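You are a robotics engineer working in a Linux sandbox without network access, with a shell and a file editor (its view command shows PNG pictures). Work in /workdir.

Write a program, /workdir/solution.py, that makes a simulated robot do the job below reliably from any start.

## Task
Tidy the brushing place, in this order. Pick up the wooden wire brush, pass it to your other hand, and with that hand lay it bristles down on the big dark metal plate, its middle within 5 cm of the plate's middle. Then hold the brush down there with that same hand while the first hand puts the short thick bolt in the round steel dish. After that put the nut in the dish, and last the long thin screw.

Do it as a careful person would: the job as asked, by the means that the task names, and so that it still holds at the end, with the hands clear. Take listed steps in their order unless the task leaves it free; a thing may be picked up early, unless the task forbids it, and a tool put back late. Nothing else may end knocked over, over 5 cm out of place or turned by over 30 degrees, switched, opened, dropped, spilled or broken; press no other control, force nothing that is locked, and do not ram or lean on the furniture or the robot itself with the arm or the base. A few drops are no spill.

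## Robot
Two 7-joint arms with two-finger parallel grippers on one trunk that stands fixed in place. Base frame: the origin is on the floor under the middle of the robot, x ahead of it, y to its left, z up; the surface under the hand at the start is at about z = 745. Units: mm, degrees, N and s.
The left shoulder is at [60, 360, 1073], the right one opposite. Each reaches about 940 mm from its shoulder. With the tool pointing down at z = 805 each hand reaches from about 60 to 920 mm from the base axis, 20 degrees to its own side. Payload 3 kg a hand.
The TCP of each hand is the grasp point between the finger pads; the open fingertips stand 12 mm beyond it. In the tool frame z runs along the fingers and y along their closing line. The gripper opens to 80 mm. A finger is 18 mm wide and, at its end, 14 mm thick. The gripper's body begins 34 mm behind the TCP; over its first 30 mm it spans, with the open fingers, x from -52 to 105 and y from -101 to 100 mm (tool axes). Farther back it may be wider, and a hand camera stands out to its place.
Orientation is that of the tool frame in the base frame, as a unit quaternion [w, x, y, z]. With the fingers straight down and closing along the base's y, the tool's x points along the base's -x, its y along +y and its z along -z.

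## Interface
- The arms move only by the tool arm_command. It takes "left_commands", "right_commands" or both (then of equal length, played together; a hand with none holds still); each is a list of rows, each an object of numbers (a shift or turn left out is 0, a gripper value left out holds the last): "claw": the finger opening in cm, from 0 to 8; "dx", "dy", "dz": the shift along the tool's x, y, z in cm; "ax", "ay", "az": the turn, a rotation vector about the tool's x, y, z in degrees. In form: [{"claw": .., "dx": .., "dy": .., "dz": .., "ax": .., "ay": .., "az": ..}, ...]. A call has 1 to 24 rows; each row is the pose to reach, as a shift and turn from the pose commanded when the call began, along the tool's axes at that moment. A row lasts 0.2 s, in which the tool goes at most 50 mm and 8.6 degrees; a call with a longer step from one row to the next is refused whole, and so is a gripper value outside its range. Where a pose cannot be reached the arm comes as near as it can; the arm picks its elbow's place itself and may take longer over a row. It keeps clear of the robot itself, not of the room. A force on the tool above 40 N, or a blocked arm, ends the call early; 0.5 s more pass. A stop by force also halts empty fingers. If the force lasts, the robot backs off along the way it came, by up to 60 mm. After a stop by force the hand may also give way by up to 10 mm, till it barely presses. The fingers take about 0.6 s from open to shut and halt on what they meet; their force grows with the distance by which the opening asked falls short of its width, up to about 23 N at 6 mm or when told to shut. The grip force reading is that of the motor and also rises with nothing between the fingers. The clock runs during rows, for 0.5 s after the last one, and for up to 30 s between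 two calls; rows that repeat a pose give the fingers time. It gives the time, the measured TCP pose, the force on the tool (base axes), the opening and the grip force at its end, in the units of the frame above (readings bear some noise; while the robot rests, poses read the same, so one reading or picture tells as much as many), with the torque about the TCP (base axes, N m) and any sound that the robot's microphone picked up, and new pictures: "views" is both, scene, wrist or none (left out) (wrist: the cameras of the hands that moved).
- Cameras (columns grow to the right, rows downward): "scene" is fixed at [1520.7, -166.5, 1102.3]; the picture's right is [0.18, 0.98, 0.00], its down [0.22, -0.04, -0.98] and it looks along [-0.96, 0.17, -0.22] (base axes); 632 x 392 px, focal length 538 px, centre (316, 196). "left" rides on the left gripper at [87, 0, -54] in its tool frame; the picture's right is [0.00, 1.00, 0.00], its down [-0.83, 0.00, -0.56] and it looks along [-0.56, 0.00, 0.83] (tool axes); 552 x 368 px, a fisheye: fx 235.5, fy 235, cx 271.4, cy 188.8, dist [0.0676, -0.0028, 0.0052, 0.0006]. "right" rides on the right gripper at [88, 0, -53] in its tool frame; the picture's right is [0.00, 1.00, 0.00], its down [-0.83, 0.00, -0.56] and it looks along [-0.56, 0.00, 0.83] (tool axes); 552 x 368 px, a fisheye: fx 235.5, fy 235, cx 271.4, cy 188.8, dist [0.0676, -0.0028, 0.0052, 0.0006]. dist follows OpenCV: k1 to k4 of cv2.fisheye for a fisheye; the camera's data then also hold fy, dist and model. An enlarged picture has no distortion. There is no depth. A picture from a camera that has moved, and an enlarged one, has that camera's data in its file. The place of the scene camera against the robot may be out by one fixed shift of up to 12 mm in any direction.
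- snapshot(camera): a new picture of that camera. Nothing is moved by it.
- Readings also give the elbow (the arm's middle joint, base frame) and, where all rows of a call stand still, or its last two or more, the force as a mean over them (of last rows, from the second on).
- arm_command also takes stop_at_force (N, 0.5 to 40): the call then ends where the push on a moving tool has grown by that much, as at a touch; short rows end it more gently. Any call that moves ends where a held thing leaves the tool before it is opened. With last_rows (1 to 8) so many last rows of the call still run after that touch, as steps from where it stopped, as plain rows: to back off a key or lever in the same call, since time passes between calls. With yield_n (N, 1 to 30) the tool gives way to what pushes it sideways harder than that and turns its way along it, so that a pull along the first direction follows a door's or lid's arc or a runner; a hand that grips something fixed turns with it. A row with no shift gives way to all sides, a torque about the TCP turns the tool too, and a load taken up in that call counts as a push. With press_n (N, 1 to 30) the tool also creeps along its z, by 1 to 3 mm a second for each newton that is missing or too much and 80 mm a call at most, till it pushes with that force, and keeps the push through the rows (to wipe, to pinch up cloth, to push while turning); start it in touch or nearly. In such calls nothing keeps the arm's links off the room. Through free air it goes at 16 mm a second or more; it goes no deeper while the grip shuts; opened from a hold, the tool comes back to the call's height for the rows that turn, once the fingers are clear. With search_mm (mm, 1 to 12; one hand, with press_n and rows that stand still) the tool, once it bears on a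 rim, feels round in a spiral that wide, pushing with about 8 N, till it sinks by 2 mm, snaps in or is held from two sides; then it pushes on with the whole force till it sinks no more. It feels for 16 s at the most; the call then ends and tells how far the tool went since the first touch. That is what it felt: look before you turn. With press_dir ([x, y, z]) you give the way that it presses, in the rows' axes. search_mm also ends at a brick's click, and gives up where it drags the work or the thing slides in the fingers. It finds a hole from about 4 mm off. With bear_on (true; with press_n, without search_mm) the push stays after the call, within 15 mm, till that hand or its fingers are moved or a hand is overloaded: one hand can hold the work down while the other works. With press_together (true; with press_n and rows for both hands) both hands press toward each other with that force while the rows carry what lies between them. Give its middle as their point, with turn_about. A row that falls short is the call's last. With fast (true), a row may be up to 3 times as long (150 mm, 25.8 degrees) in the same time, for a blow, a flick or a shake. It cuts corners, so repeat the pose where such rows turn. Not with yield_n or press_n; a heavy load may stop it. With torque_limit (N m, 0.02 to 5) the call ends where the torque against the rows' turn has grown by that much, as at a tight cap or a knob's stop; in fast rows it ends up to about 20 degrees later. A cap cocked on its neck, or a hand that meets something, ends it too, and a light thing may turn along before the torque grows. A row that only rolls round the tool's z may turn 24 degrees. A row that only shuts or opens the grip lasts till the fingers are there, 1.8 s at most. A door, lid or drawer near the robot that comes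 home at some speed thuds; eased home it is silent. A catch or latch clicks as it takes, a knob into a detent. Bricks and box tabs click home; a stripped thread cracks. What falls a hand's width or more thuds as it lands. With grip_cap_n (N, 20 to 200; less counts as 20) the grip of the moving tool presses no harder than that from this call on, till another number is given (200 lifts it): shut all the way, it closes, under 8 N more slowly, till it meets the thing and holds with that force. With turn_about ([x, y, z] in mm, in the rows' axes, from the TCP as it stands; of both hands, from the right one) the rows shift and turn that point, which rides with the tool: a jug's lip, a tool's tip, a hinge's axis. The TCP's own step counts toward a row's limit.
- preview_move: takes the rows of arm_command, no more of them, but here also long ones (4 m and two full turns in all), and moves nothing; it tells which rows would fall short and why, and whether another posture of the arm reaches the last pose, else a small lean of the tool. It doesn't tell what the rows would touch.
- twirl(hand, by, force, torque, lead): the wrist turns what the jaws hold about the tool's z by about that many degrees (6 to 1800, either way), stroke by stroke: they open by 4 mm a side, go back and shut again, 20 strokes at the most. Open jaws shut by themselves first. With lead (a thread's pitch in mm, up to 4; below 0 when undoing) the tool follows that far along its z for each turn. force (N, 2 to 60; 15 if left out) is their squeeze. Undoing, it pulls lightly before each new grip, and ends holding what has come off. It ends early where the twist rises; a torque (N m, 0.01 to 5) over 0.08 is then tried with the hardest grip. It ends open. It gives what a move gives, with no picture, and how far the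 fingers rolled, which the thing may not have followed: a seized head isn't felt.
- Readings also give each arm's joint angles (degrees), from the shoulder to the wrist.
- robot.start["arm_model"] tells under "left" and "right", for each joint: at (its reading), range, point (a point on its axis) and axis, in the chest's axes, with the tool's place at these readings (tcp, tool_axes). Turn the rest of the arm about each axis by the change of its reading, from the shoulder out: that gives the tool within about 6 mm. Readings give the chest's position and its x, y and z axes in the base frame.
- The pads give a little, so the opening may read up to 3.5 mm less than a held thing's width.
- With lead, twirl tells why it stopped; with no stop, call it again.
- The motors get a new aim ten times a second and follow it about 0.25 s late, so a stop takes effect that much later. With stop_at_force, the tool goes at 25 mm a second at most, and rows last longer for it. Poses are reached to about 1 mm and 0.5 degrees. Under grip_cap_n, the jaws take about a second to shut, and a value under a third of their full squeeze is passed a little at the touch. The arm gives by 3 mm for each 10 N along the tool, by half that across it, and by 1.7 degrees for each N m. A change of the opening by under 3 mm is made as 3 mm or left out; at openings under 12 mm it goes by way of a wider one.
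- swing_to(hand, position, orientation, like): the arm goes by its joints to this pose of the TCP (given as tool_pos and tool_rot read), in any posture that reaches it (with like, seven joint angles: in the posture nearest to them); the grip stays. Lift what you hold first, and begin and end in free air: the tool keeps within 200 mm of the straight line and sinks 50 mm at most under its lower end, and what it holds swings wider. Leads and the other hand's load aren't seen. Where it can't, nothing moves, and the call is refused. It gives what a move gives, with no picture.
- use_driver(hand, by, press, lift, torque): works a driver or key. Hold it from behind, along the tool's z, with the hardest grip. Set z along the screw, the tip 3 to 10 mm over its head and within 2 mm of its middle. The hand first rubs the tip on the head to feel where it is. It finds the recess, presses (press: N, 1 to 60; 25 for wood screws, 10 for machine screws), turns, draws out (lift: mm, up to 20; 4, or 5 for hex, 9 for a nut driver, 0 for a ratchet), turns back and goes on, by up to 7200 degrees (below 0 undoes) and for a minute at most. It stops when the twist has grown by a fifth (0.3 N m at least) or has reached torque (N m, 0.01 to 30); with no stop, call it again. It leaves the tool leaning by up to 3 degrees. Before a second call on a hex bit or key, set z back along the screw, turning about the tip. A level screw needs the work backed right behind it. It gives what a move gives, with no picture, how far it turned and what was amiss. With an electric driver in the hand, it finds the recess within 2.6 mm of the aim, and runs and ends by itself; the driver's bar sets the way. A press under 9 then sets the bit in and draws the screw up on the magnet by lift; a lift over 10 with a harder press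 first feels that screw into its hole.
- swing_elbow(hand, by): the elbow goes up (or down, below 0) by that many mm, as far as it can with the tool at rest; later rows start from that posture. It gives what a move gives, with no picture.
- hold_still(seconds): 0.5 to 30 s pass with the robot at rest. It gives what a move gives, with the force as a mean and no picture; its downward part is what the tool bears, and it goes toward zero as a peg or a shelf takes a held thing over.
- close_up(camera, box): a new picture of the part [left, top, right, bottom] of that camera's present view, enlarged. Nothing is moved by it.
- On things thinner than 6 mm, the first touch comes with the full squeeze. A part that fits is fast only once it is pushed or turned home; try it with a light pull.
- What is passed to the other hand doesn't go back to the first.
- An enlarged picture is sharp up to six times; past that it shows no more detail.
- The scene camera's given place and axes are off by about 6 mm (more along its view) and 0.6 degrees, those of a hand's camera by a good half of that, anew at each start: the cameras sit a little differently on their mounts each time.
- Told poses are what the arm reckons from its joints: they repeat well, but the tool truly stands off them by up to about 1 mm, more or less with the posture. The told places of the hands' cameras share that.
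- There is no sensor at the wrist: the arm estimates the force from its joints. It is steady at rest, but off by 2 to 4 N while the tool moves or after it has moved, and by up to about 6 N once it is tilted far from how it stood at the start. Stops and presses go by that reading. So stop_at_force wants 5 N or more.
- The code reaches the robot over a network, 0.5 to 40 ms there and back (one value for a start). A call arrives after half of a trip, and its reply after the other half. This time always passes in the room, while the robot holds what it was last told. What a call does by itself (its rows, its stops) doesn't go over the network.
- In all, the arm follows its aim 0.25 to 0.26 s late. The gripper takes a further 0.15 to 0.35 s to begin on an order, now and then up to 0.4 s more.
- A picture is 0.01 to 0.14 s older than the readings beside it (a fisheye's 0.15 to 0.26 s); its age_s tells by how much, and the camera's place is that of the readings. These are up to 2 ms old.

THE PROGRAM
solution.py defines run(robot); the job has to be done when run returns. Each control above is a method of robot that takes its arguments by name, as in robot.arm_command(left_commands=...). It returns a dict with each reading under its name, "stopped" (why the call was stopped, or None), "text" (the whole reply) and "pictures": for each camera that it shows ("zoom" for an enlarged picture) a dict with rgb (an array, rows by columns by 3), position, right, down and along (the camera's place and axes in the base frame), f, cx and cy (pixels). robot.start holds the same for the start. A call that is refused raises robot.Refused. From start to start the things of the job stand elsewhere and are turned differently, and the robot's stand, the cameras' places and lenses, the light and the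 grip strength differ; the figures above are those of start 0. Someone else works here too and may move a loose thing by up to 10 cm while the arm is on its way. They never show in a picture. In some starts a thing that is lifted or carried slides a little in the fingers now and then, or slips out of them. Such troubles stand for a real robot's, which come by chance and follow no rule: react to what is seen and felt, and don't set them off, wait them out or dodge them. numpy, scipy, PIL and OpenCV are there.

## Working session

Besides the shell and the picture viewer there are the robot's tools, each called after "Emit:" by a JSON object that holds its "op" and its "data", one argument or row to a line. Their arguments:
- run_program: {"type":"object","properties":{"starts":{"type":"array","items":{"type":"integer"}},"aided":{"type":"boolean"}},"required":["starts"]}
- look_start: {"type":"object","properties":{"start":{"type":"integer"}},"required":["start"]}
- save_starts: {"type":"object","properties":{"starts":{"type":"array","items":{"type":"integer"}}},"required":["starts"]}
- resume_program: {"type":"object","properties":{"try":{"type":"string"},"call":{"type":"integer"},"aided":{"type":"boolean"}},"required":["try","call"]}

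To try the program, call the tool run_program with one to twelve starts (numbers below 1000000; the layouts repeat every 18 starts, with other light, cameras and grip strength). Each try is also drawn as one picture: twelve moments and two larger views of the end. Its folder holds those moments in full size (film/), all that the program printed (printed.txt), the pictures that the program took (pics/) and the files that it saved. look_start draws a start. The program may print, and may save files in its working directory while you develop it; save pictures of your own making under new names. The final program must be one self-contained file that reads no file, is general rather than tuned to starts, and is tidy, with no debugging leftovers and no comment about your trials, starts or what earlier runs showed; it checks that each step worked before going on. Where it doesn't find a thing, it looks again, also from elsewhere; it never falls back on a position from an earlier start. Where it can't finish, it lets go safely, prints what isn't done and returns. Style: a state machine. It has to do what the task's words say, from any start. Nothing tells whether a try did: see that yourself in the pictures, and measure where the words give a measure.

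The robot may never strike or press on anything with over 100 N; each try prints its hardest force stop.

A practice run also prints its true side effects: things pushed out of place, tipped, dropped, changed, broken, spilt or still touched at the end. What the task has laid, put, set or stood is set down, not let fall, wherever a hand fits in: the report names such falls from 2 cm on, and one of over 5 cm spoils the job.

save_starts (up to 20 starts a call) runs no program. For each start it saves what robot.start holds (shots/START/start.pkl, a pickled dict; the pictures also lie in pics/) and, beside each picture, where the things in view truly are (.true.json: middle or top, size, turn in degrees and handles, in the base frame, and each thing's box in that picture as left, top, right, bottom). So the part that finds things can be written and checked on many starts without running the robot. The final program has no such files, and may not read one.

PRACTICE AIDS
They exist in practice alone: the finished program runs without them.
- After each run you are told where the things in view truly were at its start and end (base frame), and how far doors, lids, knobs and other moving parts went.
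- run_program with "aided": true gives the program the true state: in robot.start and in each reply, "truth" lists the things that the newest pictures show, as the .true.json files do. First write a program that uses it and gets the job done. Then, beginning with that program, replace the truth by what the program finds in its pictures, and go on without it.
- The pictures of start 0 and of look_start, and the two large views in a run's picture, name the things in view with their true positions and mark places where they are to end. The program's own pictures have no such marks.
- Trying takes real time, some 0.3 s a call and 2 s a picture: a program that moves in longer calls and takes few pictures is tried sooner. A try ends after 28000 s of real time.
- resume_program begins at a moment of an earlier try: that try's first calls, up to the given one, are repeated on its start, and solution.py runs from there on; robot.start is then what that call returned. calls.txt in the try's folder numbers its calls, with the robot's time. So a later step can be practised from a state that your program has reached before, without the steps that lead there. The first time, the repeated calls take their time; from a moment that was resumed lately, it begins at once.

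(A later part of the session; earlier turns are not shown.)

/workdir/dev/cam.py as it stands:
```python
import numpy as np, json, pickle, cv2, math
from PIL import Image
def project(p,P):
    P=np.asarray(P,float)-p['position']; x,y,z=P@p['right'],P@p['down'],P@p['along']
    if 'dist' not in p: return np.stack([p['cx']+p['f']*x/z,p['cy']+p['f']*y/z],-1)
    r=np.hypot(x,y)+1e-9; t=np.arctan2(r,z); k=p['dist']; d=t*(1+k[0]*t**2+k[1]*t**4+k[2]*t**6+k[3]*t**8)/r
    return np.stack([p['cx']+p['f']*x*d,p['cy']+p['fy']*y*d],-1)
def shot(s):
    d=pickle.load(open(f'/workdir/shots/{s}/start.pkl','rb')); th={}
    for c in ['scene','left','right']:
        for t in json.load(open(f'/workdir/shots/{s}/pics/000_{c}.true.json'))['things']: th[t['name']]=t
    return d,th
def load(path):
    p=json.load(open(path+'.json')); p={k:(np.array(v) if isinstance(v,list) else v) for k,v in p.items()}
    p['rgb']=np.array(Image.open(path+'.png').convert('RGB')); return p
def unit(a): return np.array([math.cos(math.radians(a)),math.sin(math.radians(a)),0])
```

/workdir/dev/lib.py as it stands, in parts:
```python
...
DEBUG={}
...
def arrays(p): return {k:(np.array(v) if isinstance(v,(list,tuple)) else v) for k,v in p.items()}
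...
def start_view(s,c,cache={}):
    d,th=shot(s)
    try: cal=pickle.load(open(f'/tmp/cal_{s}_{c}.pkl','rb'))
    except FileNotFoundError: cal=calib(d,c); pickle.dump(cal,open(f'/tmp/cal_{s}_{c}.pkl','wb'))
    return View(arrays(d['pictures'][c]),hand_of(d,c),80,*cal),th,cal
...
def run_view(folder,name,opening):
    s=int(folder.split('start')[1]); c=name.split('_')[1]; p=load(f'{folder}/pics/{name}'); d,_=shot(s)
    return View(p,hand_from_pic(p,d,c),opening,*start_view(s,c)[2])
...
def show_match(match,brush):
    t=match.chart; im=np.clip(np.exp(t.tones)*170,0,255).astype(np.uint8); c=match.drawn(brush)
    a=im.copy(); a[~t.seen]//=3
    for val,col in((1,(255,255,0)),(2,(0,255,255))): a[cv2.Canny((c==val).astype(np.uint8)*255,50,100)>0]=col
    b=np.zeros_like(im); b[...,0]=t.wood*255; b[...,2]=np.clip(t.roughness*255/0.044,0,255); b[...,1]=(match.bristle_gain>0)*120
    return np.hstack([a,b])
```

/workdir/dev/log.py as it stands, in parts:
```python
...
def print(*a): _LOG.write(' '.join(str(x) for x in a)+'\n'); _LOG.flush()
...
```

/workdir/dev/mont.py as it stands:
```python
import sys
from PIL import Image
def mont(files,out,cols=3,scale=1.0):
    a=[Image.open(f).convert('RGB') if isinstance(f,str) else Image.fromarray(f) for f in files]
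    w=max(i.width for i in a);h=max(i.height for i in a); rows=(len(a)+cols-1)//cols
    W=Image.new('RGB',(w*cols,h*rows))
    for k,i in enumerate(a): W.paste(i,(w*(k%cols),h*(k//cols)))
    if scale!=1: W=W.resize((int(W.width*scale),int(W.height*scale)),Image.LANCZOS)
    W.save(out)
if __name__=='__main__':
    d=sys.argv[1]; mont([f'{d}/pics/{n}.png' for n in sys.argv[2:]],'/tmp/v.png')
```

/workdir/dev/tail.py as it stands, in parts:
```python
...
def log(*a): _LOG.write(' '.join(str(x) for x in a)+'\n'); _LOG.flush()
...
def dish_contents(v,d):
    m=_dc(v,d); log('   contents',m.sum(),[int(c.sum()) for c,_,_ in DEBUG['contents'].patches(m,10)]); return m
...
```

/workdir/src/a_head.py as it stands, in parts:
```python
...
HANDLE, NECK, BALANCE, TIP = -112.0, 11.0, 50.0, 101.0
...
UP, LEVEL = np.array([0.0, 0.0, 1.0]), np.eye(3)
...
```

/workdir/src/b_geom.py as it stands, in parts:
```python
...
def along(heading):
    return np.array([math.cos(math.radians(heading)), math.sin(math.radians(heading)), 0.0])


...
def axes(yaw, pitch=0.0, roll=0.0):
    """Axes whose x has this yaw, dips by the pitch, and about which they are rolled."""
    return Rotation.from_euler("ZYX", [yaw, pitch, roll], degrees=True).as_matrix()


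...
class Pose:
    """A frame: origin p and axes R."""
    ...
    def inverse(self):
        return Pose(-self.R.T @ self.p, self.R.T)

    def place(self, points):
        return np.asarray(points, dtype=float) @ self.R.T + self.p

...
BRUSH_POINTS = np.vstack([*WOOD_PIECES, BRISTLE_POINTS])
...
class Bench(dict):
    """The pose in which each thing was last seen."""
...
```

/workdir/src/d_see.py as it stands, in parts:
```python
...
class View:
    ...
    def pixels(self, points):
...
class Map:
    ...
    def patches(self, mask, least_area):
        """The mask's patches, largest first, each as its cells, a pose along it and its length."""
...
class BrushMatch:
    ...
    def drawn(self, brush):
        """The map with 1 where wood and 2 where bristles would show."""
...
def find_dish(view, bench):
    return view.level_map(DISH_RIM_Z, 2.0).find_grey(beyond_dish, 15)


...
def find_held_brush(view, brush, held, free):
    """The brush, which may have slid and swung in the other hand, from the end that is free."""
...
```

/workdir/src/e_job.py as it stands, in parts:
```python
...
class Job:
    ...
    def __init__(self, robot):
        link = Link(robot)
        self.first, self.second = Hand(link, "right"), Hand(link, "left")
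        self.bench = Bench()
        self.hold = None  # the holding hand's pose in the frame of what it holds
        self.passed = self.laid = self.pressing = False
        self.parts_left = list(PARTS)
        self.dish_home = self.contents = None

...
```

View /tmp/v.png

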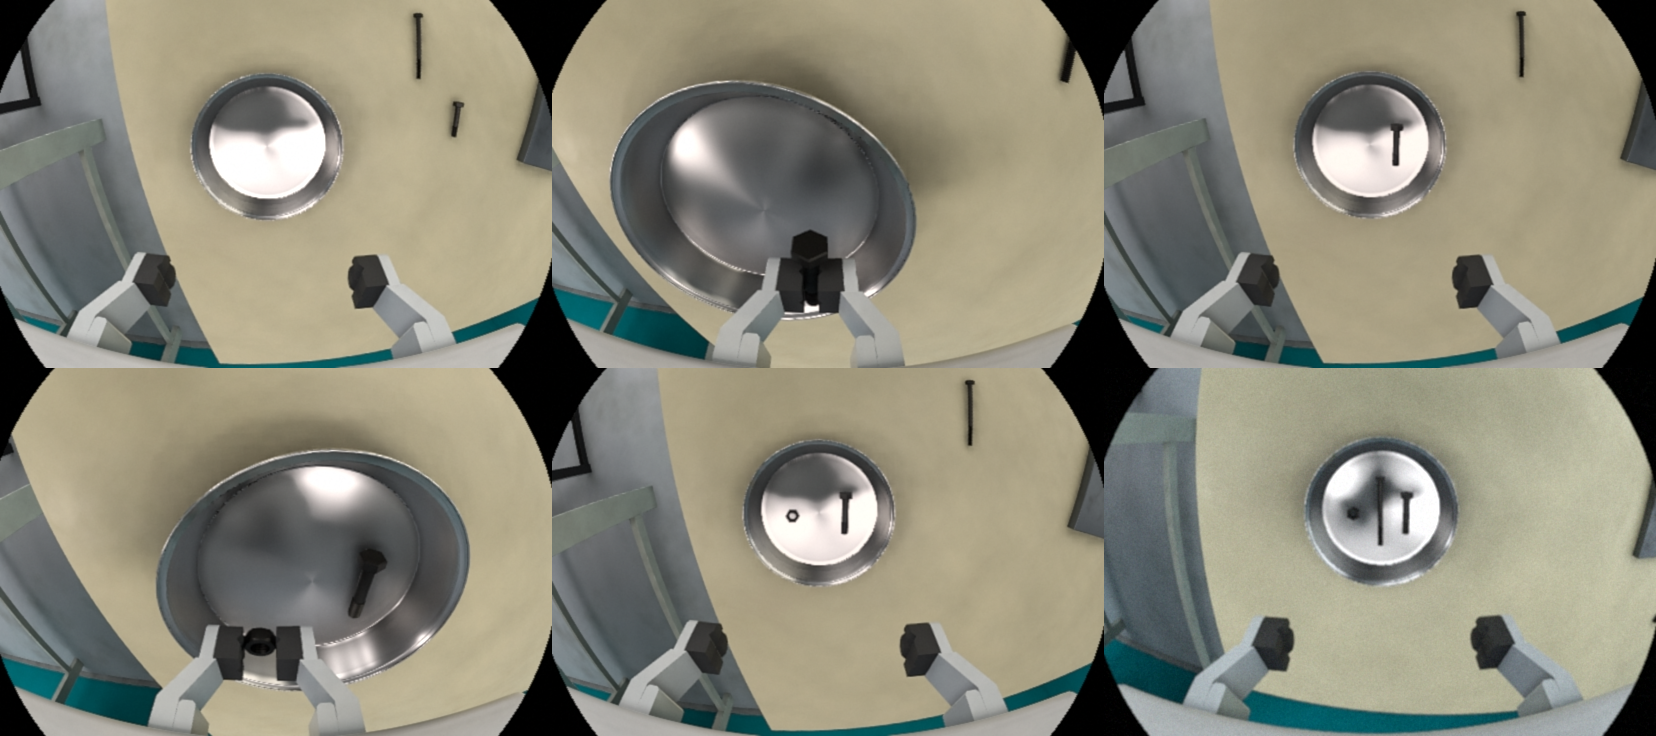

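```bash
cd /workdir && cat > /tmp/t9.py <<'E'
exec(open('/workdir/dev/lib.py').read())
ims=[]
for f,n in [('011_start3','062_right'),('011_start3','105_right'),('011_start3','132_right'),('011_start0','124_right'),('011_start0','146_right'),('011_start0','191_right'),('011_start0','213_right')]:
    v=run_view('/workdir/runs/'+f,n,80); d=find_dish(v,Bench())
    m=dish_contents(v,d); c=DEBUG['contents']
    disc = cv2.getStructuringElement(cv2.MORPH_ELLIPSE, [25] * 2)
    ground = cv2.morphologyEx(np.where(c.seen, c.brightness, -9), cv2.MORPH_CLOSE, disc)
    depth=ground-c.brightness
    on=np.linalg.norm((c.points - d.p)[..., :2], axis=-1) < 60
    print(f,n,[(t,[int(x.sum()) for x,_,_ in c.patches(on&(depth>t),10)]) for t in (0.5,0.7,0.9)], round(c.brightness[on].min(),2))
    g=lambda a: np.repeat(np.clip(a,0,255).astype(np.uint8)[...,None],3,2)
    ims.append(cv2.resize(np.vstack([g(np.exp(c.brightness)*170),g(depth*170),g((depth>0.7)*on*255)]),None,fx=2,fy=2,interpolation=cv2.INTER_NEAREST))
mont(ims,'/tmp/v.png',cols=7)
E
python3 /tmp/t9.py
```

```text
011_start3 062_right [(0.5, []), (0.7, []), (0.9, [])] -0.89
011_start3 105_right [(0.5, [365]), (0.7, [312]), (0.9, [258])] -1.65
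011_start3 132_right [(0.5, [410, 117]), (0.7, [320, 90]), (0.9, [278, 68])] -1.51
011_start0 124_right [(0.5, []), (0.7, []), (0.9, [])] -0.67
011_start0 146_right [(0.5, [349]), (0.7, [298]), (0.9, [253])] -1.67
011_start0 191_right [(0.5, [357, 146]), (0.7, [300, 109]), (0.9, [251, 75])] -2.01
011_start0 213_right [(0.5, [457, 361, 154]), (0.7, [300, 264, 115]), (0.9, [252, 105, 70])] -1.66
```

View /tmp/v.png

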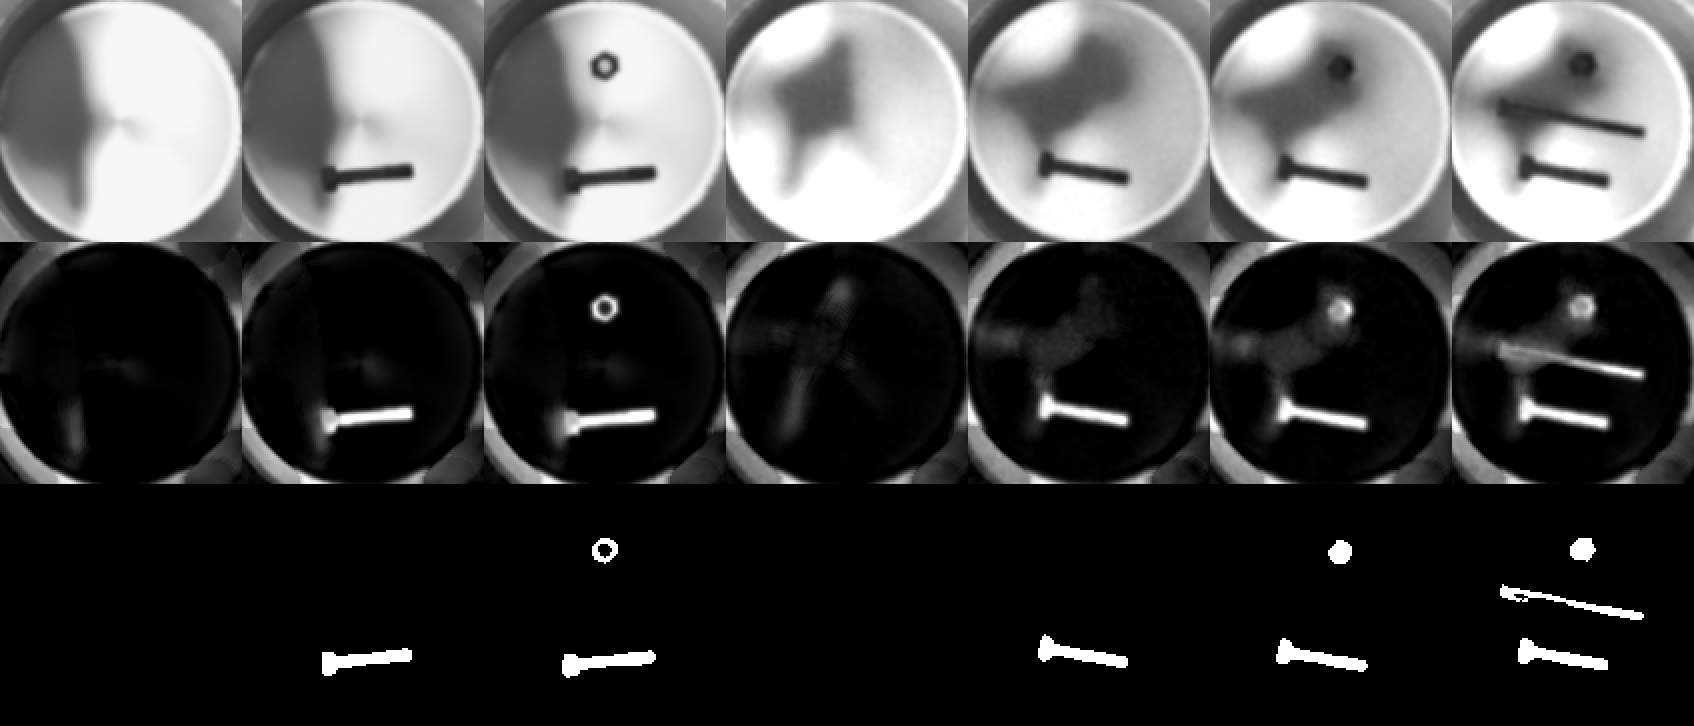

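```bash
cd /workdir && cat > /tmp/t10.py <<'E'
exec(open('/workdir/dev/lib.py').read())
ims=[]
for f,n,true,held,free in [('011_start3','028_left',Pose([600,62,820],axes(-90)),NECK,TIP),('011_start0','028_left',Pose([600,-59,821],axes(90,1.6)),TIP,NECK)]:
    v=run_view('/workdir/runs/'+f,n,80); print(v.eye, v.hand.p)
    s=find_held_brush(v,true,held,free); print(s.p,s.angles)
    o,m,_=DEBUG['held']
    im=v.picture['rgb'].copy()
    for p in v.pixels(true.place(BRUSH_POINTS)): cv2.circle(im,tuple(int(x) for x in p),1,(0,0,255),-1)
    ims+= [im,cv2.resize(show_match(m,true),None,fx=1.2,fy=1.2),cv2.resize(show_match(m,s),None,fx=1.2,fy=1.2)]
mont(ims,'/tmp/v.png',cols=3,scale=0.9)
E
python3 /tmp/t10.py
```

```text
[490.9 135.7 976. ] [490.9  45.4 920.7]
[600.   62.7 810.3] [-90.   -0.7   0. ]
[493.2 128.  974.6] [491.3  43.7 921.9]
[600.  -72.1 833.2] [90.  20.6  0. ]
```

View /tmp/v.png

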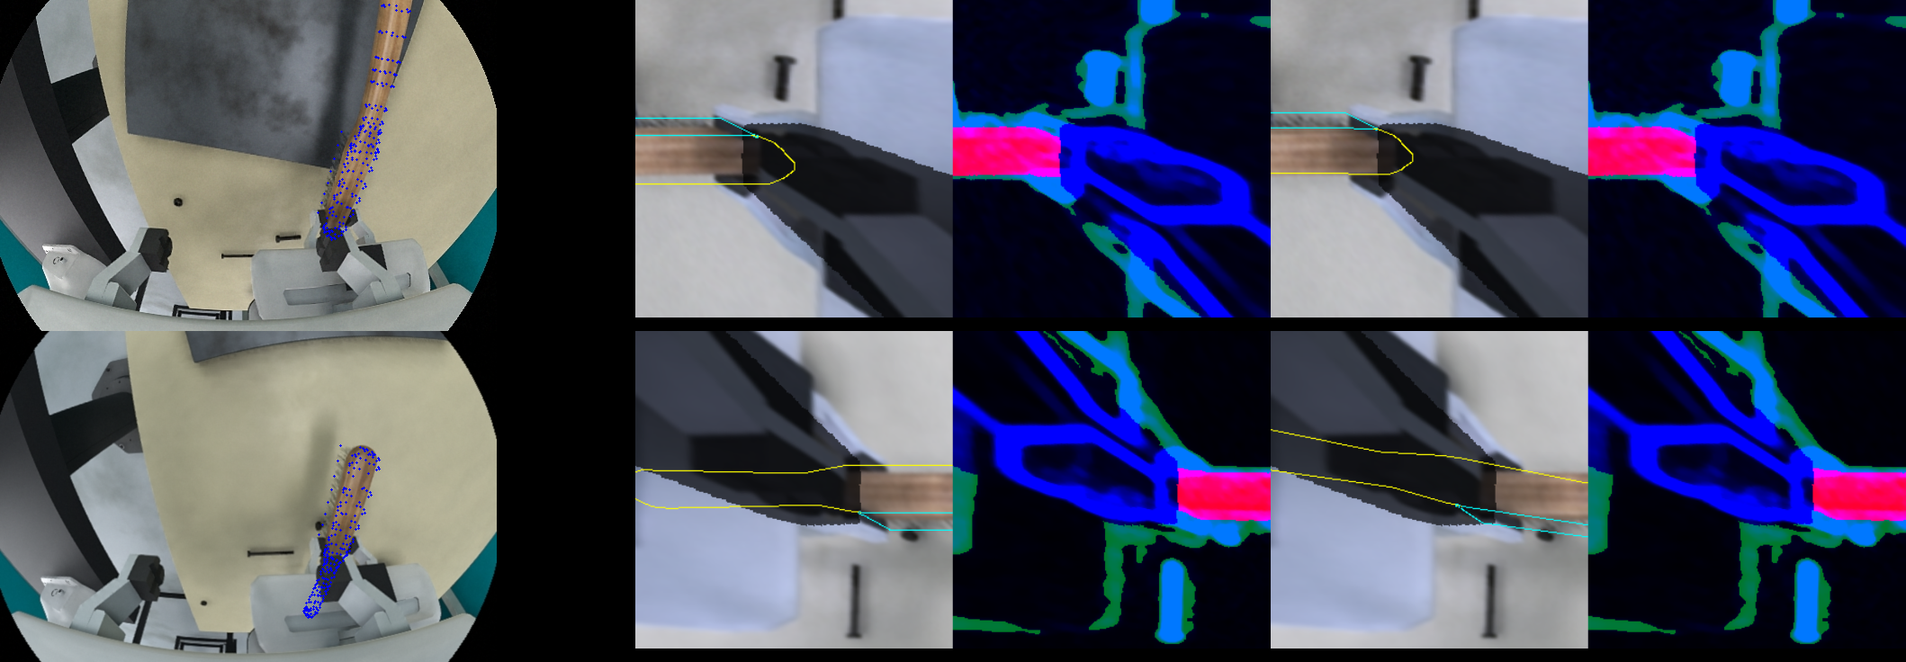

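```bash
cd /workdir && cat > /tmp/t10.py <<'E'
exec(open('/workdir/dev/lib.py').read())
ims=[]
for f,n,true,held,free in [('011_start3','028_left',Pose([600,62,819.5],axes(-90)),TIP,NECK),('011_start0','028_left',Pose([600,-59,821],axes(90,1.6)),NECK,TIP)]:
    v=run_view('/workdir/runs/'+f,n,80); print(v.eye, v.hand.p, v.hand.inverse().place(v.eye))
    s=find_held_brush(v,true,held,free); print(s.p,s.angles)
    o,m,_=DEBUG['held']
    ims+= [cv2.resize(show_match(m,true)[90:210],None,fx=3,fy=3)]
    c=m.chart; col=c.wood.shape[1]//2+(60 if held==TIP else -130)
    print('cell y', (np.flatnonzero(c.wood[:,col])[[0,-1]]*c.cell+c.corner[1]), np.flatnonzero(m.drawn(true)[:,col]==1)[[0,-1]]*c.cell+c.corner[1])
    print(np.round(c.redness[115:180:2,col],2))
mont(ims,'/tmp/v.png',cols=1,scale=1)
E
python3 /tmp/t10.py; grep -n "brush" runs/011_start0/calls.txt | head -3; sed -n 1,40p runs/011_start0/calls.txt | cut -c1-160
```

```text
[490.9 135.7 976. ] [490.9  45.4 920.7] [ 90.    0.3 -55.8]
[600.   70.2 813.6] [-90.    2.4   0. ]
cell y [-21.8  12. ] [-15.8  16.5]
[-0.1  0.   0.1  0.2  0.2  0.2  0.2  0.2  0.2  0.2  0.1  0.1  0.2  0.2  0.2  0.2  0.2  0.2  0.2  0.2  0.2  0.2  0.2  0.1  0.1  0.   0.   0.   0.  -0.  -0.  -0.   0. ]
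[493.2 128.  974.6] [491.3  43.7 921.9] [ 84.1   2.3 -52.9]
[600.  -58.  815.1] [90.   2.8  0. ]
cell y [-12.   20.2] [-16.5  15.8]
[-0.  -0.  -0.  -0.  -0.  -0.   0.   0.   0.1  0.1  0.2  0.2  0.2  0.2  0.2  0.2  0.2  0.2  0.2  0.2  0.2  0.2  0.2  0.2  0.2  0.2  0.2  0.2  0.2  0.1  0.1  0.  -0. ]
1 4.2 s arm_command
2 7.1 s arm_command
3 8.9 s arm_command
4 10.0 s hold_still
5 10.0 s snapshot
6 12.8 s arm_command
7 13.8 s hold_still
8 13.9 s snapshot
9 15.2 s arm_command
10 16.7 s arm_command
11 19.6 s arm_command
12 20.6 s hold_still
13 20.6 s snapshot
14 23.5 s arm_command
15 24.6 s hold_still
16 24.6 s snapshot
17 25.5 s arm_command
18 27.1 s arm_command
19 28.6 s arm_command
20 31.9 s arm_command
21 35.1 s arm_command
22 36.1 s hold_still
23 36.1 s snapshot
24 37.5 s arm_command
25 38.6 s arm_command
26 40.1 s arm_command
27 41.6 s arm_command
28 43.2 s arm_command
29 44.5 s arm_command
30 47.6 s arm_command
31 52.0 s arm_command
32 56.6 s arm_command
33 58.1 s arm_command
34 59.4 s arm_command
35 63.0 s arm_command
36 64.0 s hold_still
37 64.0 s snapshot
38 65.0 s arm_command
39 66.1 s hold_still
40 66.1 s snapshot
```

View /tmp/v.png

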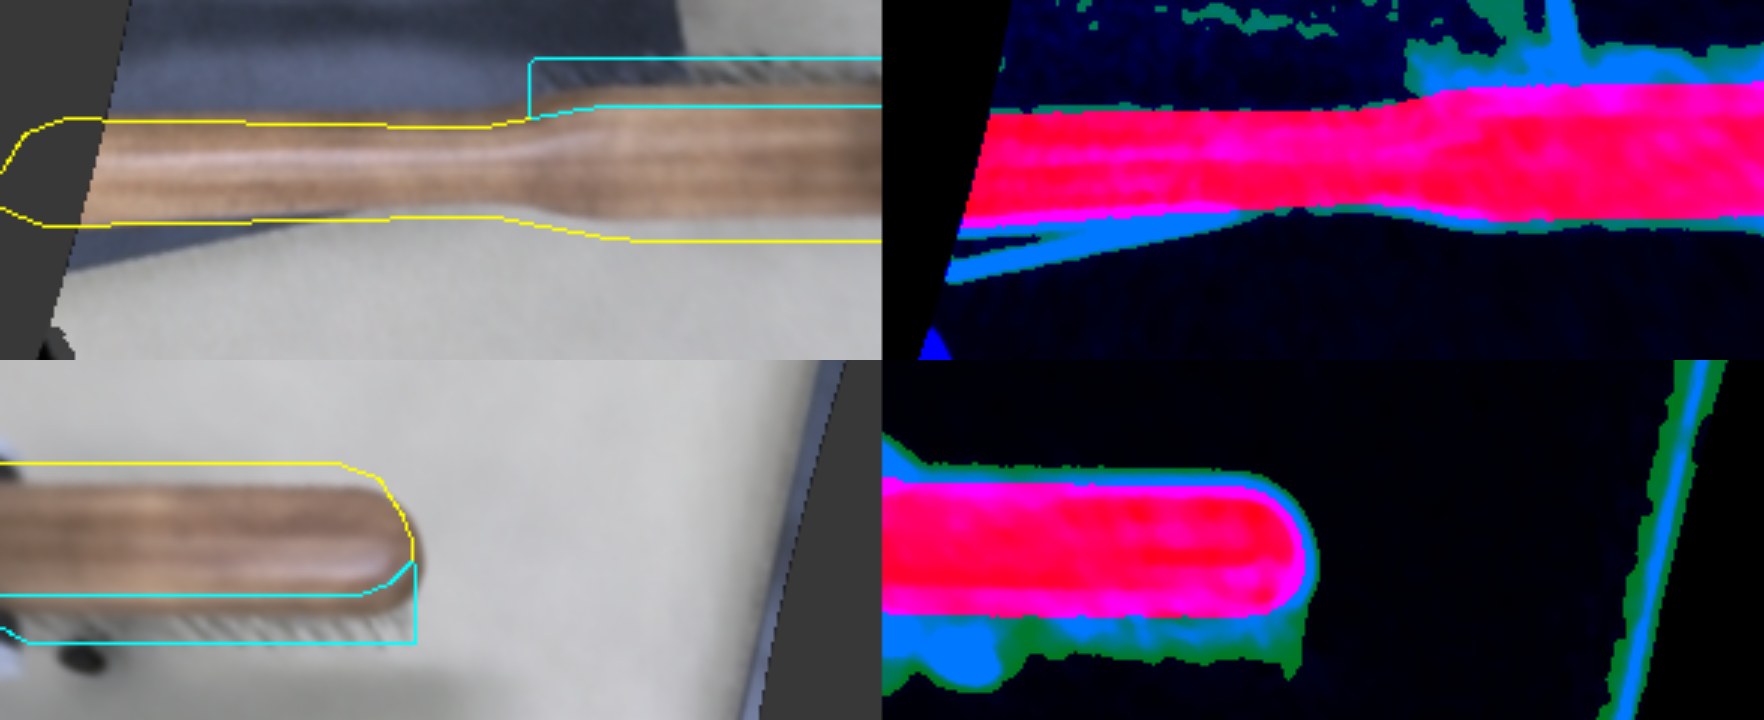

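```bash
cd /workdir && ls runs/010_start5 runs/010_start5/pics | head -60; python3 - <<'E'
import pickle
k=pickle.load(open('runs/010_start5/keep.pkl','rb'))
print(type(k),len(k))
for x in k[:30]:
    print([ (type(y).__name__ if not isinstance(y,(str,int,float)) else y) for y in x] if isinstance(x,(list,tuple)) else list(x.keys()))
E
```

```text
runs/010_start5:
calls.txt
film
film.png
keep.pkl
log.txt
pics
printed.txt
solution.py

runs/010_start5/pics:
000_left.json
000_left.png
000_right.json
000_right.png
000_scene.json
000_scene.png
004_right.json
004_right.png
005_zoom.json
005_zoom.png
014_scene.json
014_scene.png
016_scene.json
016_scene.png
018_scene.json
018_scene.png
023_right.json
023_right.png
024_zoom.json
024_zoom.png
036_right.json
036_right.png
038_zoom.json
038_zoom.png
050_right.json
050_right.png
051_zoom.json
051_zoom.png
061_scene.json
061_scene.png
063_scene.json
063_scene.png
065_scene.json
065_scene.png
070_right.json
070_right.png
071_zoom.json
071_zoom.png
080_scene.json
080_scene.png
082_scene.json
082_scene.png
084_scene.json
084_scene.png
088_right.json
088_right.png
089_zoom.json
089_zoom.png
098_scene.json
<class 'list'> 8
['dict', 'dict', 'tuple', 'dict']
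['dict', 'dict', 'tuple', 'dict']
['dict', 'dict', 'tuple', 'dict']
['dict', 'dict', 'tuple', 'dict']
['dict', 'dict', 'tuple', 'dict']
['dict', 'dict', 'tuple', 'dict']
['dict', 'dict', 'tuple', 'dict']
['dict', 'dict', 'tuple', 'dict']
```

```bash
cd /workdir && grep -n "keep\|KEEP" runs/010_start5/solution.py | head; python3 - <<'E'
import pickle,numpy as np
k=pickle.load(open('runs/010_start5/keep.pkl','rb'))
for x in k:
    print(list(x[0].keys())[:12],list(x[1].keys())[:5],[type(y).__name__ for y in x[2]],{a:b for a,b in x[3].items() if a in('centre','yaw','tilt','handles','size')})
E
python3 dev/mont.py runs/010_start5 005_zoom 024_zoom 038_zoom 051_zoom 071_zoom 089_zoom
```

```text
36:# Only the head's flat sides keep the brush level, so both hands grip there.
93:    return vectors / (np.linalg.norm(vectors, axis=-1, keepdims=True) + 1e-9)
234:        keep = np.linspace(len(path) - 1, 0, min(len(path), 24)).round().astype(int)[::-1]
235:        rows = self.rows([path[index] for index in keep])
341:    KEEP.append((r['pictures'][arm.side],z['pictures']['zoom'],(arm.pose.p,arm.pose.R),thing(arm.link,'wire brush')))
342:    import pickle; pickle.dump(KEEP,open('keep.pkl','wb'))
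343:KEEP=[]
['position', 'right', 'down', 'along', 'f', 'cx', 'cy', 'fy', 'dist', 'model', 'age_s', 'rgb'] ['position', 'right', 'down', 'along', 'f'] ['ndarray', 'ndarray'] {'centre': [737.0, 35.0, 765.0], 'size': [266.0, 30.0, 40.0], 'yaw': 5.0, 'tilt': 0, 'handles': [[661.0, 29.0, 778.0]]}
['position', 'right', 'down', 'along', 'f', 'cx', 'cy', 'fy', 'dist', 'model', 'age_s', 'rgb'] ['position', 'right', 'down', 'along', 'f'] ['ndarray', 'ndarray'] {'centre': [739.0, 27.0, 759.0], 'size': [266.0, 30.0, 40.0], 'yaw': 0.0, 'tilt': 83, 'handles': [[663.0, 14.0, 761.0]]}
['position', 'right', 'down', 'along', 'f', 'cx', 'cy', 'fy', 'dist', 'model', 'age_s', 'rgb'] ['position', 'right', 'down', 'along', 'f'] ['ndarray', 'ndarray'] {'centre': [739.0, 34.0, 759.0], 'size': [266.0, 30.0, 40.0], 'yaw': -2.0, 'tilt': 83, 'handles': [[662.0, 23.0, 761.0]]}
['position', 'right', 'down', 'along', 'f', 'cx', 'cy', 'fy', 'dist', 'model', 'age_s', 'rgb'] ['position', 'right', 'down', 'along', 'f'] ['ndarray', 'ndarray'] {'centre': [731.0, 46.0, 759.0], 'size': [266.0, 30.0, 40.0], 'yaw': -3.0, 'tilt': 83, 'handles': [[655.0, 37.0, 761.0]]}
['position', 'right', 'down', 'along', 'f', 'cx', 'cy', 'fy', 'dist', 'model', 'age_s', 'rgb'] ['position', 'right', 'down', 'along', 'f'] ['ndarray', 'ndarray'] {'centre': [735.0, 8.0, 763.0], 'size': [266.0, 30.0, 40.0], 'yaw': -7.0, 'tilt': 178, 'handles': [[659.0, 17.0, 751.0]]}
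['position', 'right', 'down', 'along', 'f', 'cx', 'cy', 'fy', 'dist', 'model', 'age_s', 'rgb'] ['position', 'right', 'down', 'along', 'f'] ['ndarray', 'ndarray'] {'centre': [731.0, -33.0, 759.0], 'size': [266.0, 30.0, 40.0], 'yaw': -14.0, 'tilt': 83, 'handles': [[660.0, -3.0, 761.0]]}
['position', 'right', 'down', 'along', 'f', 'cx', 'cy', 'fy', 'dist', 'model', 'age_s', 'rgb'] ['position', 'right', 'down', 'along', 'f'] ['ndarray', 'ndarray'] {'centre': [673.0, -31.0, 765.0], 'size': [266.0, 30.0, 40.0], 'yaw': -22.0, 'tilt': 0, 'handles': [[603.0, -2.0, 778.0]]}
['position', 'right', 'down', 'along', 'f', 'cx', 'cy', 'fy', 'dist', 'model', 'age_s', 'rgb'] ['position', 'right', 'down', 'along', 'f'] ['ndarray', 'ndarray'] {'centre': [670.0, -45.0, 759.0], 'size': [266.0, 30.0, 40.0], 'yaw': -25.0, 'tilt': 83, 'handles': [[595.0, -25.0, 761.0]]}
```

View /tmp/v.png

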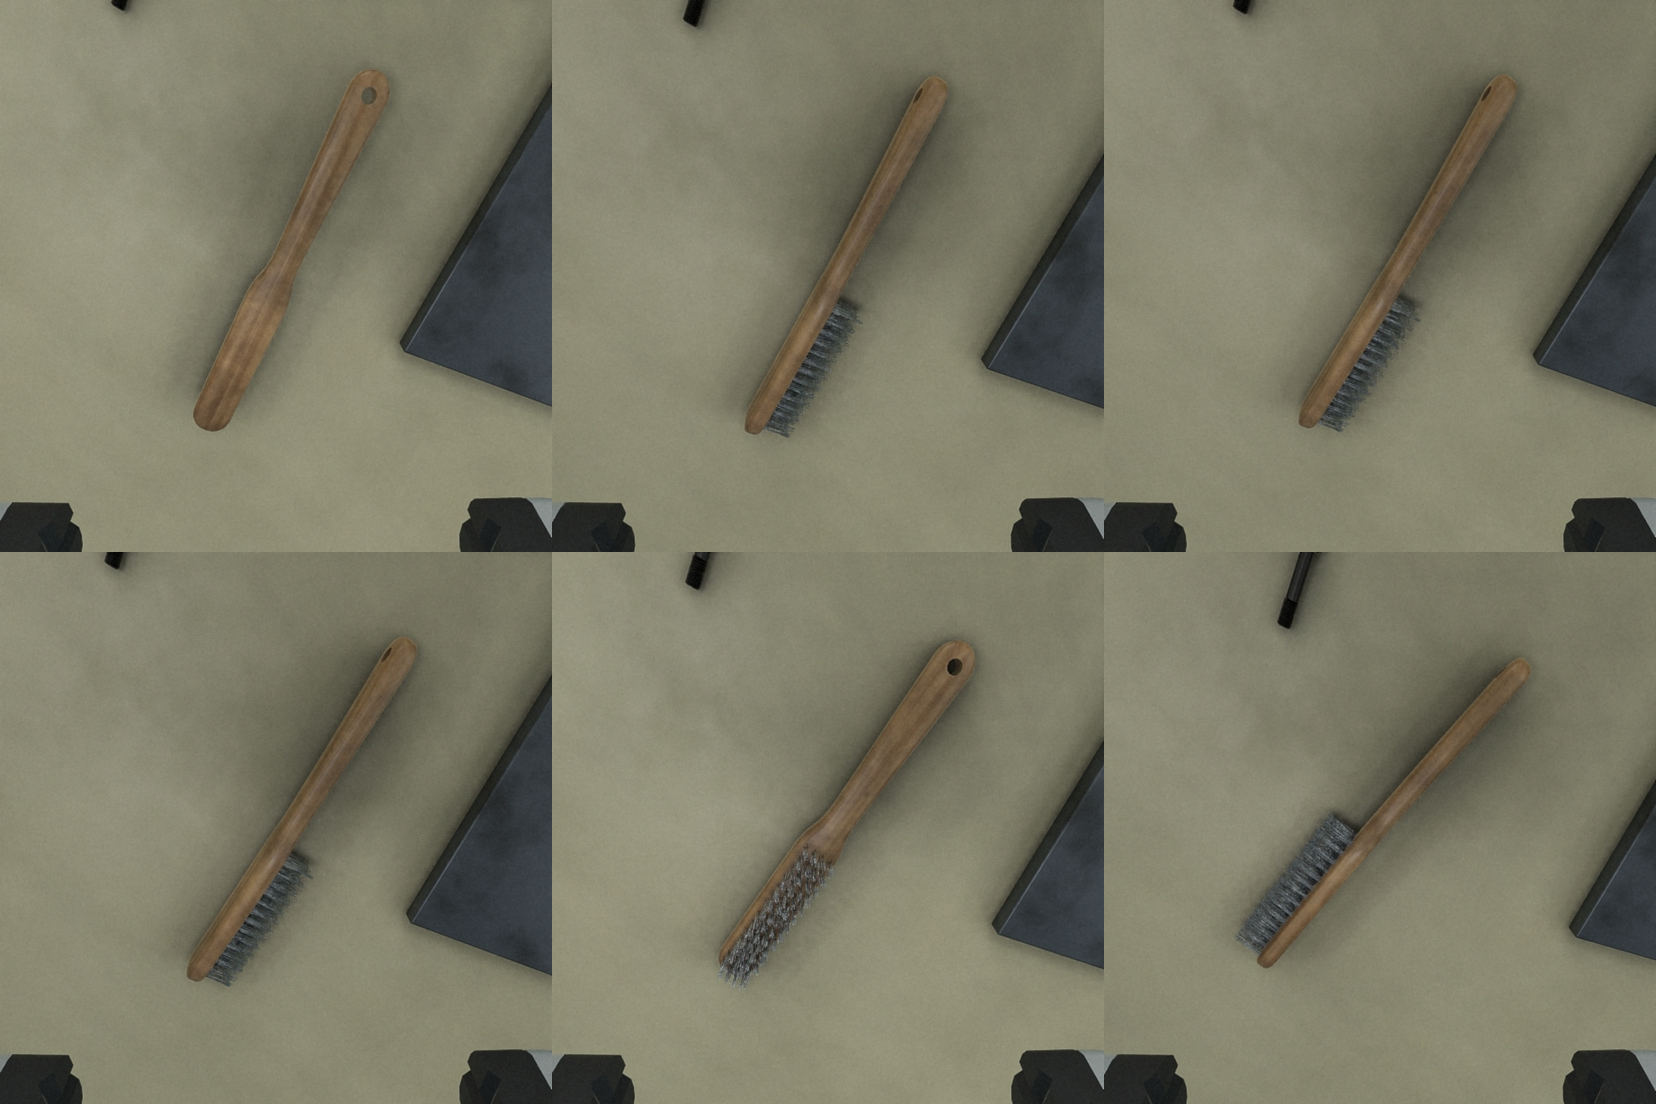

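```bash
cd /workdir && cat > /tmp/t11.py <<'E'
exec(open('/workdir/dev/lib.py').read())
import matplotlib; matplotlib.use('Agg'); import matplotlib.pyplot as plt
k=pickle.load(open('runs/010_start5/keep.pkl','rb'))
def true_brush(t):
    c=np.array(t['centre']); h=np.array(t['handles'][0]); d=c-h
    u=along(t['yaw']); R=axes(t['yaw'],0,np.sign(d@np.cross(UP,u))*t['tilt'])
    return Pose(c+13*R[:,2],R)
cal=start_view(5,'right')[2]
fig,ax=plt.subplots(3,1,figsize=(18,12))
for a,i in zip(ax,(5,7,1)):
    pic,z,(p,R),t=k[i]; b=true_brush(t); z=arrays(z)
    eye=z['position']+R@cal[0]
    X,Z=np.meshgrid(np.arange(-145,145,.25),np.arange(-45,25,.25))
    P=b.place(np.dstack([X,0*X,Z]))-eye
    u=z['cx']+z['f']*(P@z['right'])/(P@z['along']); v=z['cy']+z['f']*(P@z['down'])/(P@z['along'])
    im=cv2.remap(z['rgb'],u.astype(np.float32),v.astype(np.float32),cv2.INTER_LINEAR)
    a.imshow(im,extent=(-145,145,-45,25),origin='lower'); a.set_xticks(range(-140,141,10)); a.set_yticks(range(-45,26,5)); a.grid(alpha=.25)
    print(b.inverse().place(eye))
plt.tight_layout(); plt.savefig('/tmp/v.png',dpi=90)
E
python3 /tmp/t11.py
```

```text
Traceback (most recent call last):
  File "/tmp/t11.py", line 2, in <module>
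    import matplotlib; matplotlib.use('Agg'); import matplotlib.pyplot as plt
    ^^^^^^^^^^^^^^^^^
ModuleNotFoundError: No module named 'matplotlib'
```

View /tmp/v.png

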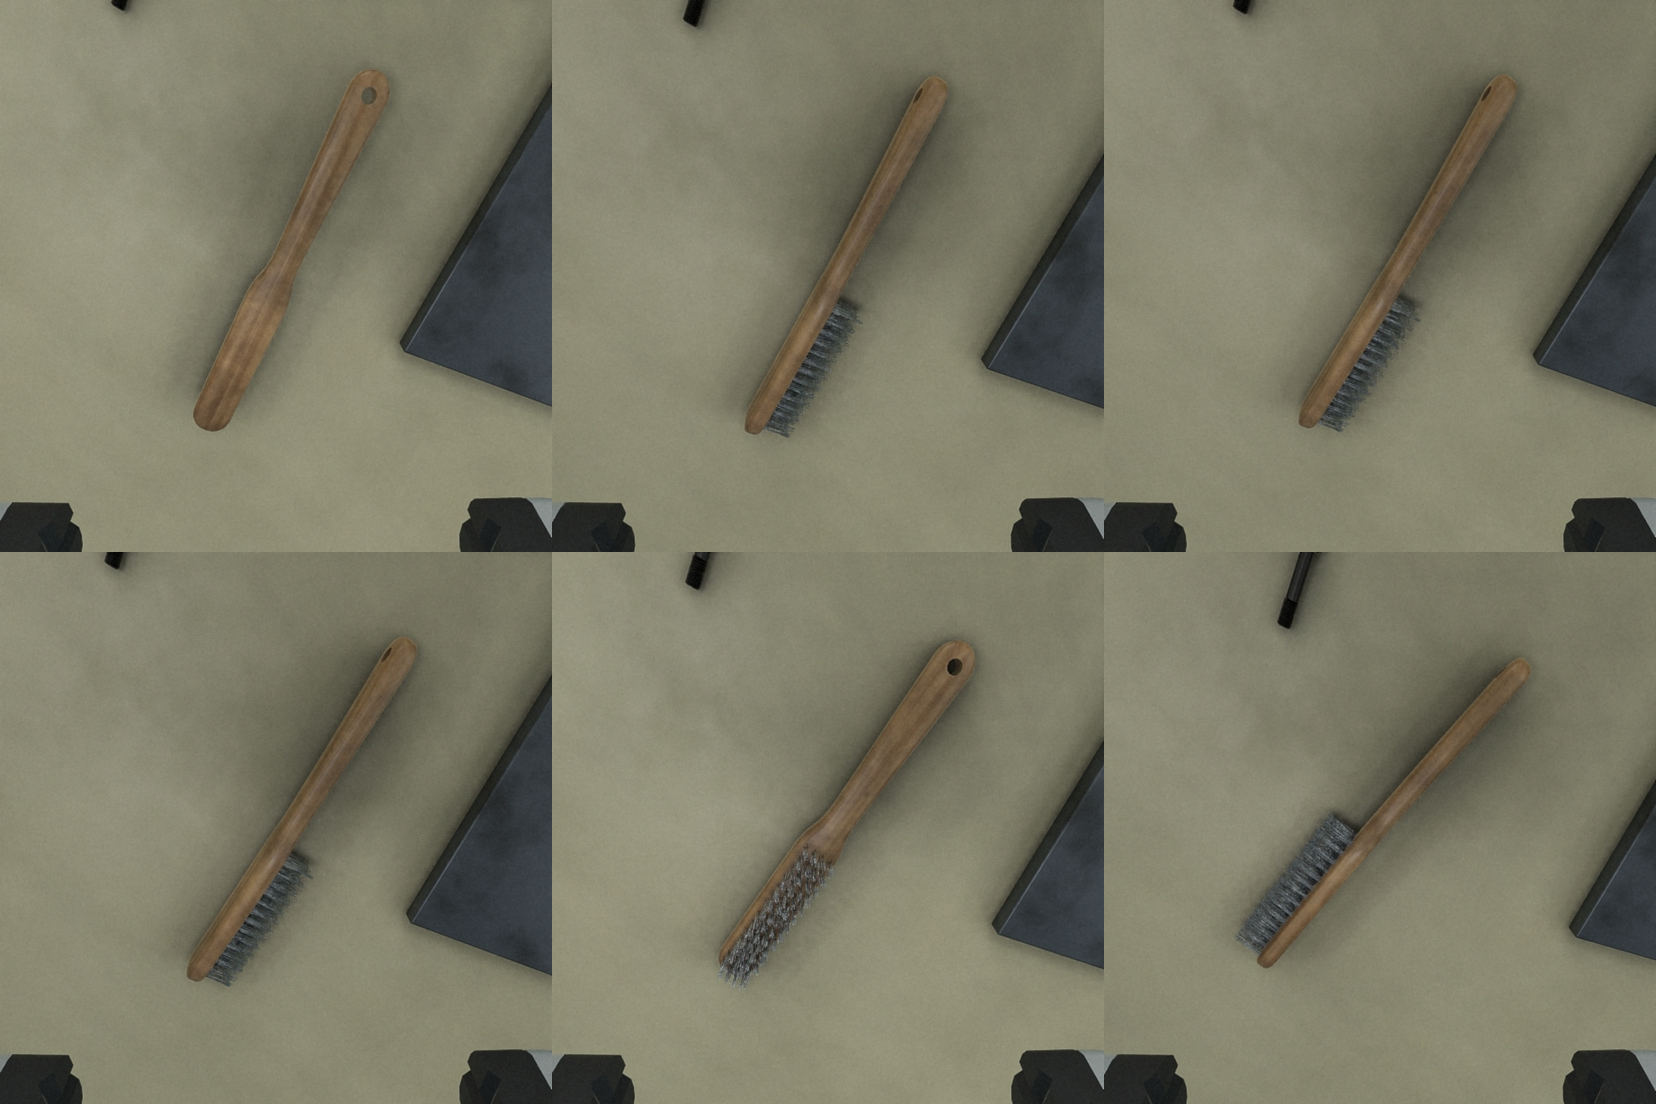

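```bash
cd /workdir && cat > /tmp/t11.py <<'E'
exec(open('/workdir/dev/lib.py').read())
k=pickle.load(open('runs/010_start5/keep.pkl','rb'))
def true_brush(t):
    c=np.array(t['centre']); h=np.array(t['handles'][0]); d=c-h
    u=along(t['yaw']); R=axes(t['yaw'],0,np.sign(d@np.cross(UP,u))*t['tilt'])
    return Pose(c+13*R[:,2],R)
cal=start_view(5,'right')[2]; ims=[]
for i in (5,7):
    pic,z,(p,R),t=k[i]; b=true_brush(t); z=arrays(z)
    eye=z['position']+R@cal[0]
    X,Z=np.meshgrid(np.arange(-145,145,.2),np.arange(20,-45,-.2))
    P=b.place(np.dstack([X,0*X,Z]))-eye
    u=z['cx']+z['f']*(P@z['right'])/(P@z['along']); v=z['cy']+z['f']*(P@z['down'])/(P@z['along'])
    im=cv2.remap(z['rgb'],u.astype(np.float32),v.astype(np.float32),cv2.INTER_LINEAR)
    l=np.log(cv2.GaussianBlur(im.astype(np.float32),(0,0),2)+4); red=l[...,0]-l[...,1]; w=red>np.median(red)+0.13
    print(b.inverse().place(eye))
    for x in range(-130,131,15):
        r=np.flatnonzero(w[:,int((x+145)*5)])
        if len(r): print(x,round(20-r[0]*.2,1),round(20-r[-1]*.2,1),'mid',round(20-(r[0]+r[-1])*.1,1),end=' | ')
    print()
    for zz in (7,0,-7,-33): im[int((20-zz)*5),::3]=(255,255,0)
    ims.append(im)
mont(ims,'/tmp/v.png',cols=1)
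E
python3 /tmp/t11.py
```

```text
[ -80.4 -299.4  -32. ]
-130 3.0 -8.6 mid -2.8 | -115 3.6 -10.2 mid -3.3 | -100 3.2 -10.0 mid -3.4 | -85 3.2 -10.2 mid -3.5 | -70 2.8 -10.8 mid -4.0 | -55 2.4 -10.8 mid -4.2 | -40 2.4 -10.6 mid -4.1 | -25 2.2 -10.8 mid -4.3 | -10 2.2 -10.6 mid -4.2 | 5 2.6 -10.8 mid -4.1 | 20 3.0 -10.2 mid -3.6 | 35 3.2 -9.4 mid -3.1 | 50 3.6 -9.0 mid -2.7 | 65 4.0 -9.2 mid -2.6 | 80 4.4 -8.8 mid -2.2 | 95 5.0 -8.0 mid -1.5 | 110 5.0 -7.8 mid -1.4 | 125 5.4 -7.6 mid -1.1 | 
[-66.2 282.  115.3]
-130 9.2 -5.8 mid 1.7 | -115 10.0 -7.8 mid 1.1 | -100 9.0 -8.6 mid 0.2 | -85 8.0 -9.6 mid -0.8 | -70 7.0 -10.4 mid -1.7 | -55 6.0 -11.0 mid -2.5 | -40 5.2 -11.6 mid -3.2 | -25 4.2 -12.4 mid -4.1 | -10 4.2 -13.2 mid -4.5 | 5 4.4 -15.4 mid -5.5 | 20 4.2 -15.8 mid -5.8 | 35 4.0 -16.6 mid -6.3 | 50 3.4 -16.8 mid -6.7 | 65 3.4 -17.0 mid -6.8 | 80 2.8 -17.4 mid -7.3 | 95 2.0 -17.6 mid -7.8 | 110 1.6 -17.8 mid -8.1 | 125 -0.6 -17.8 mid -9.2 | 
```

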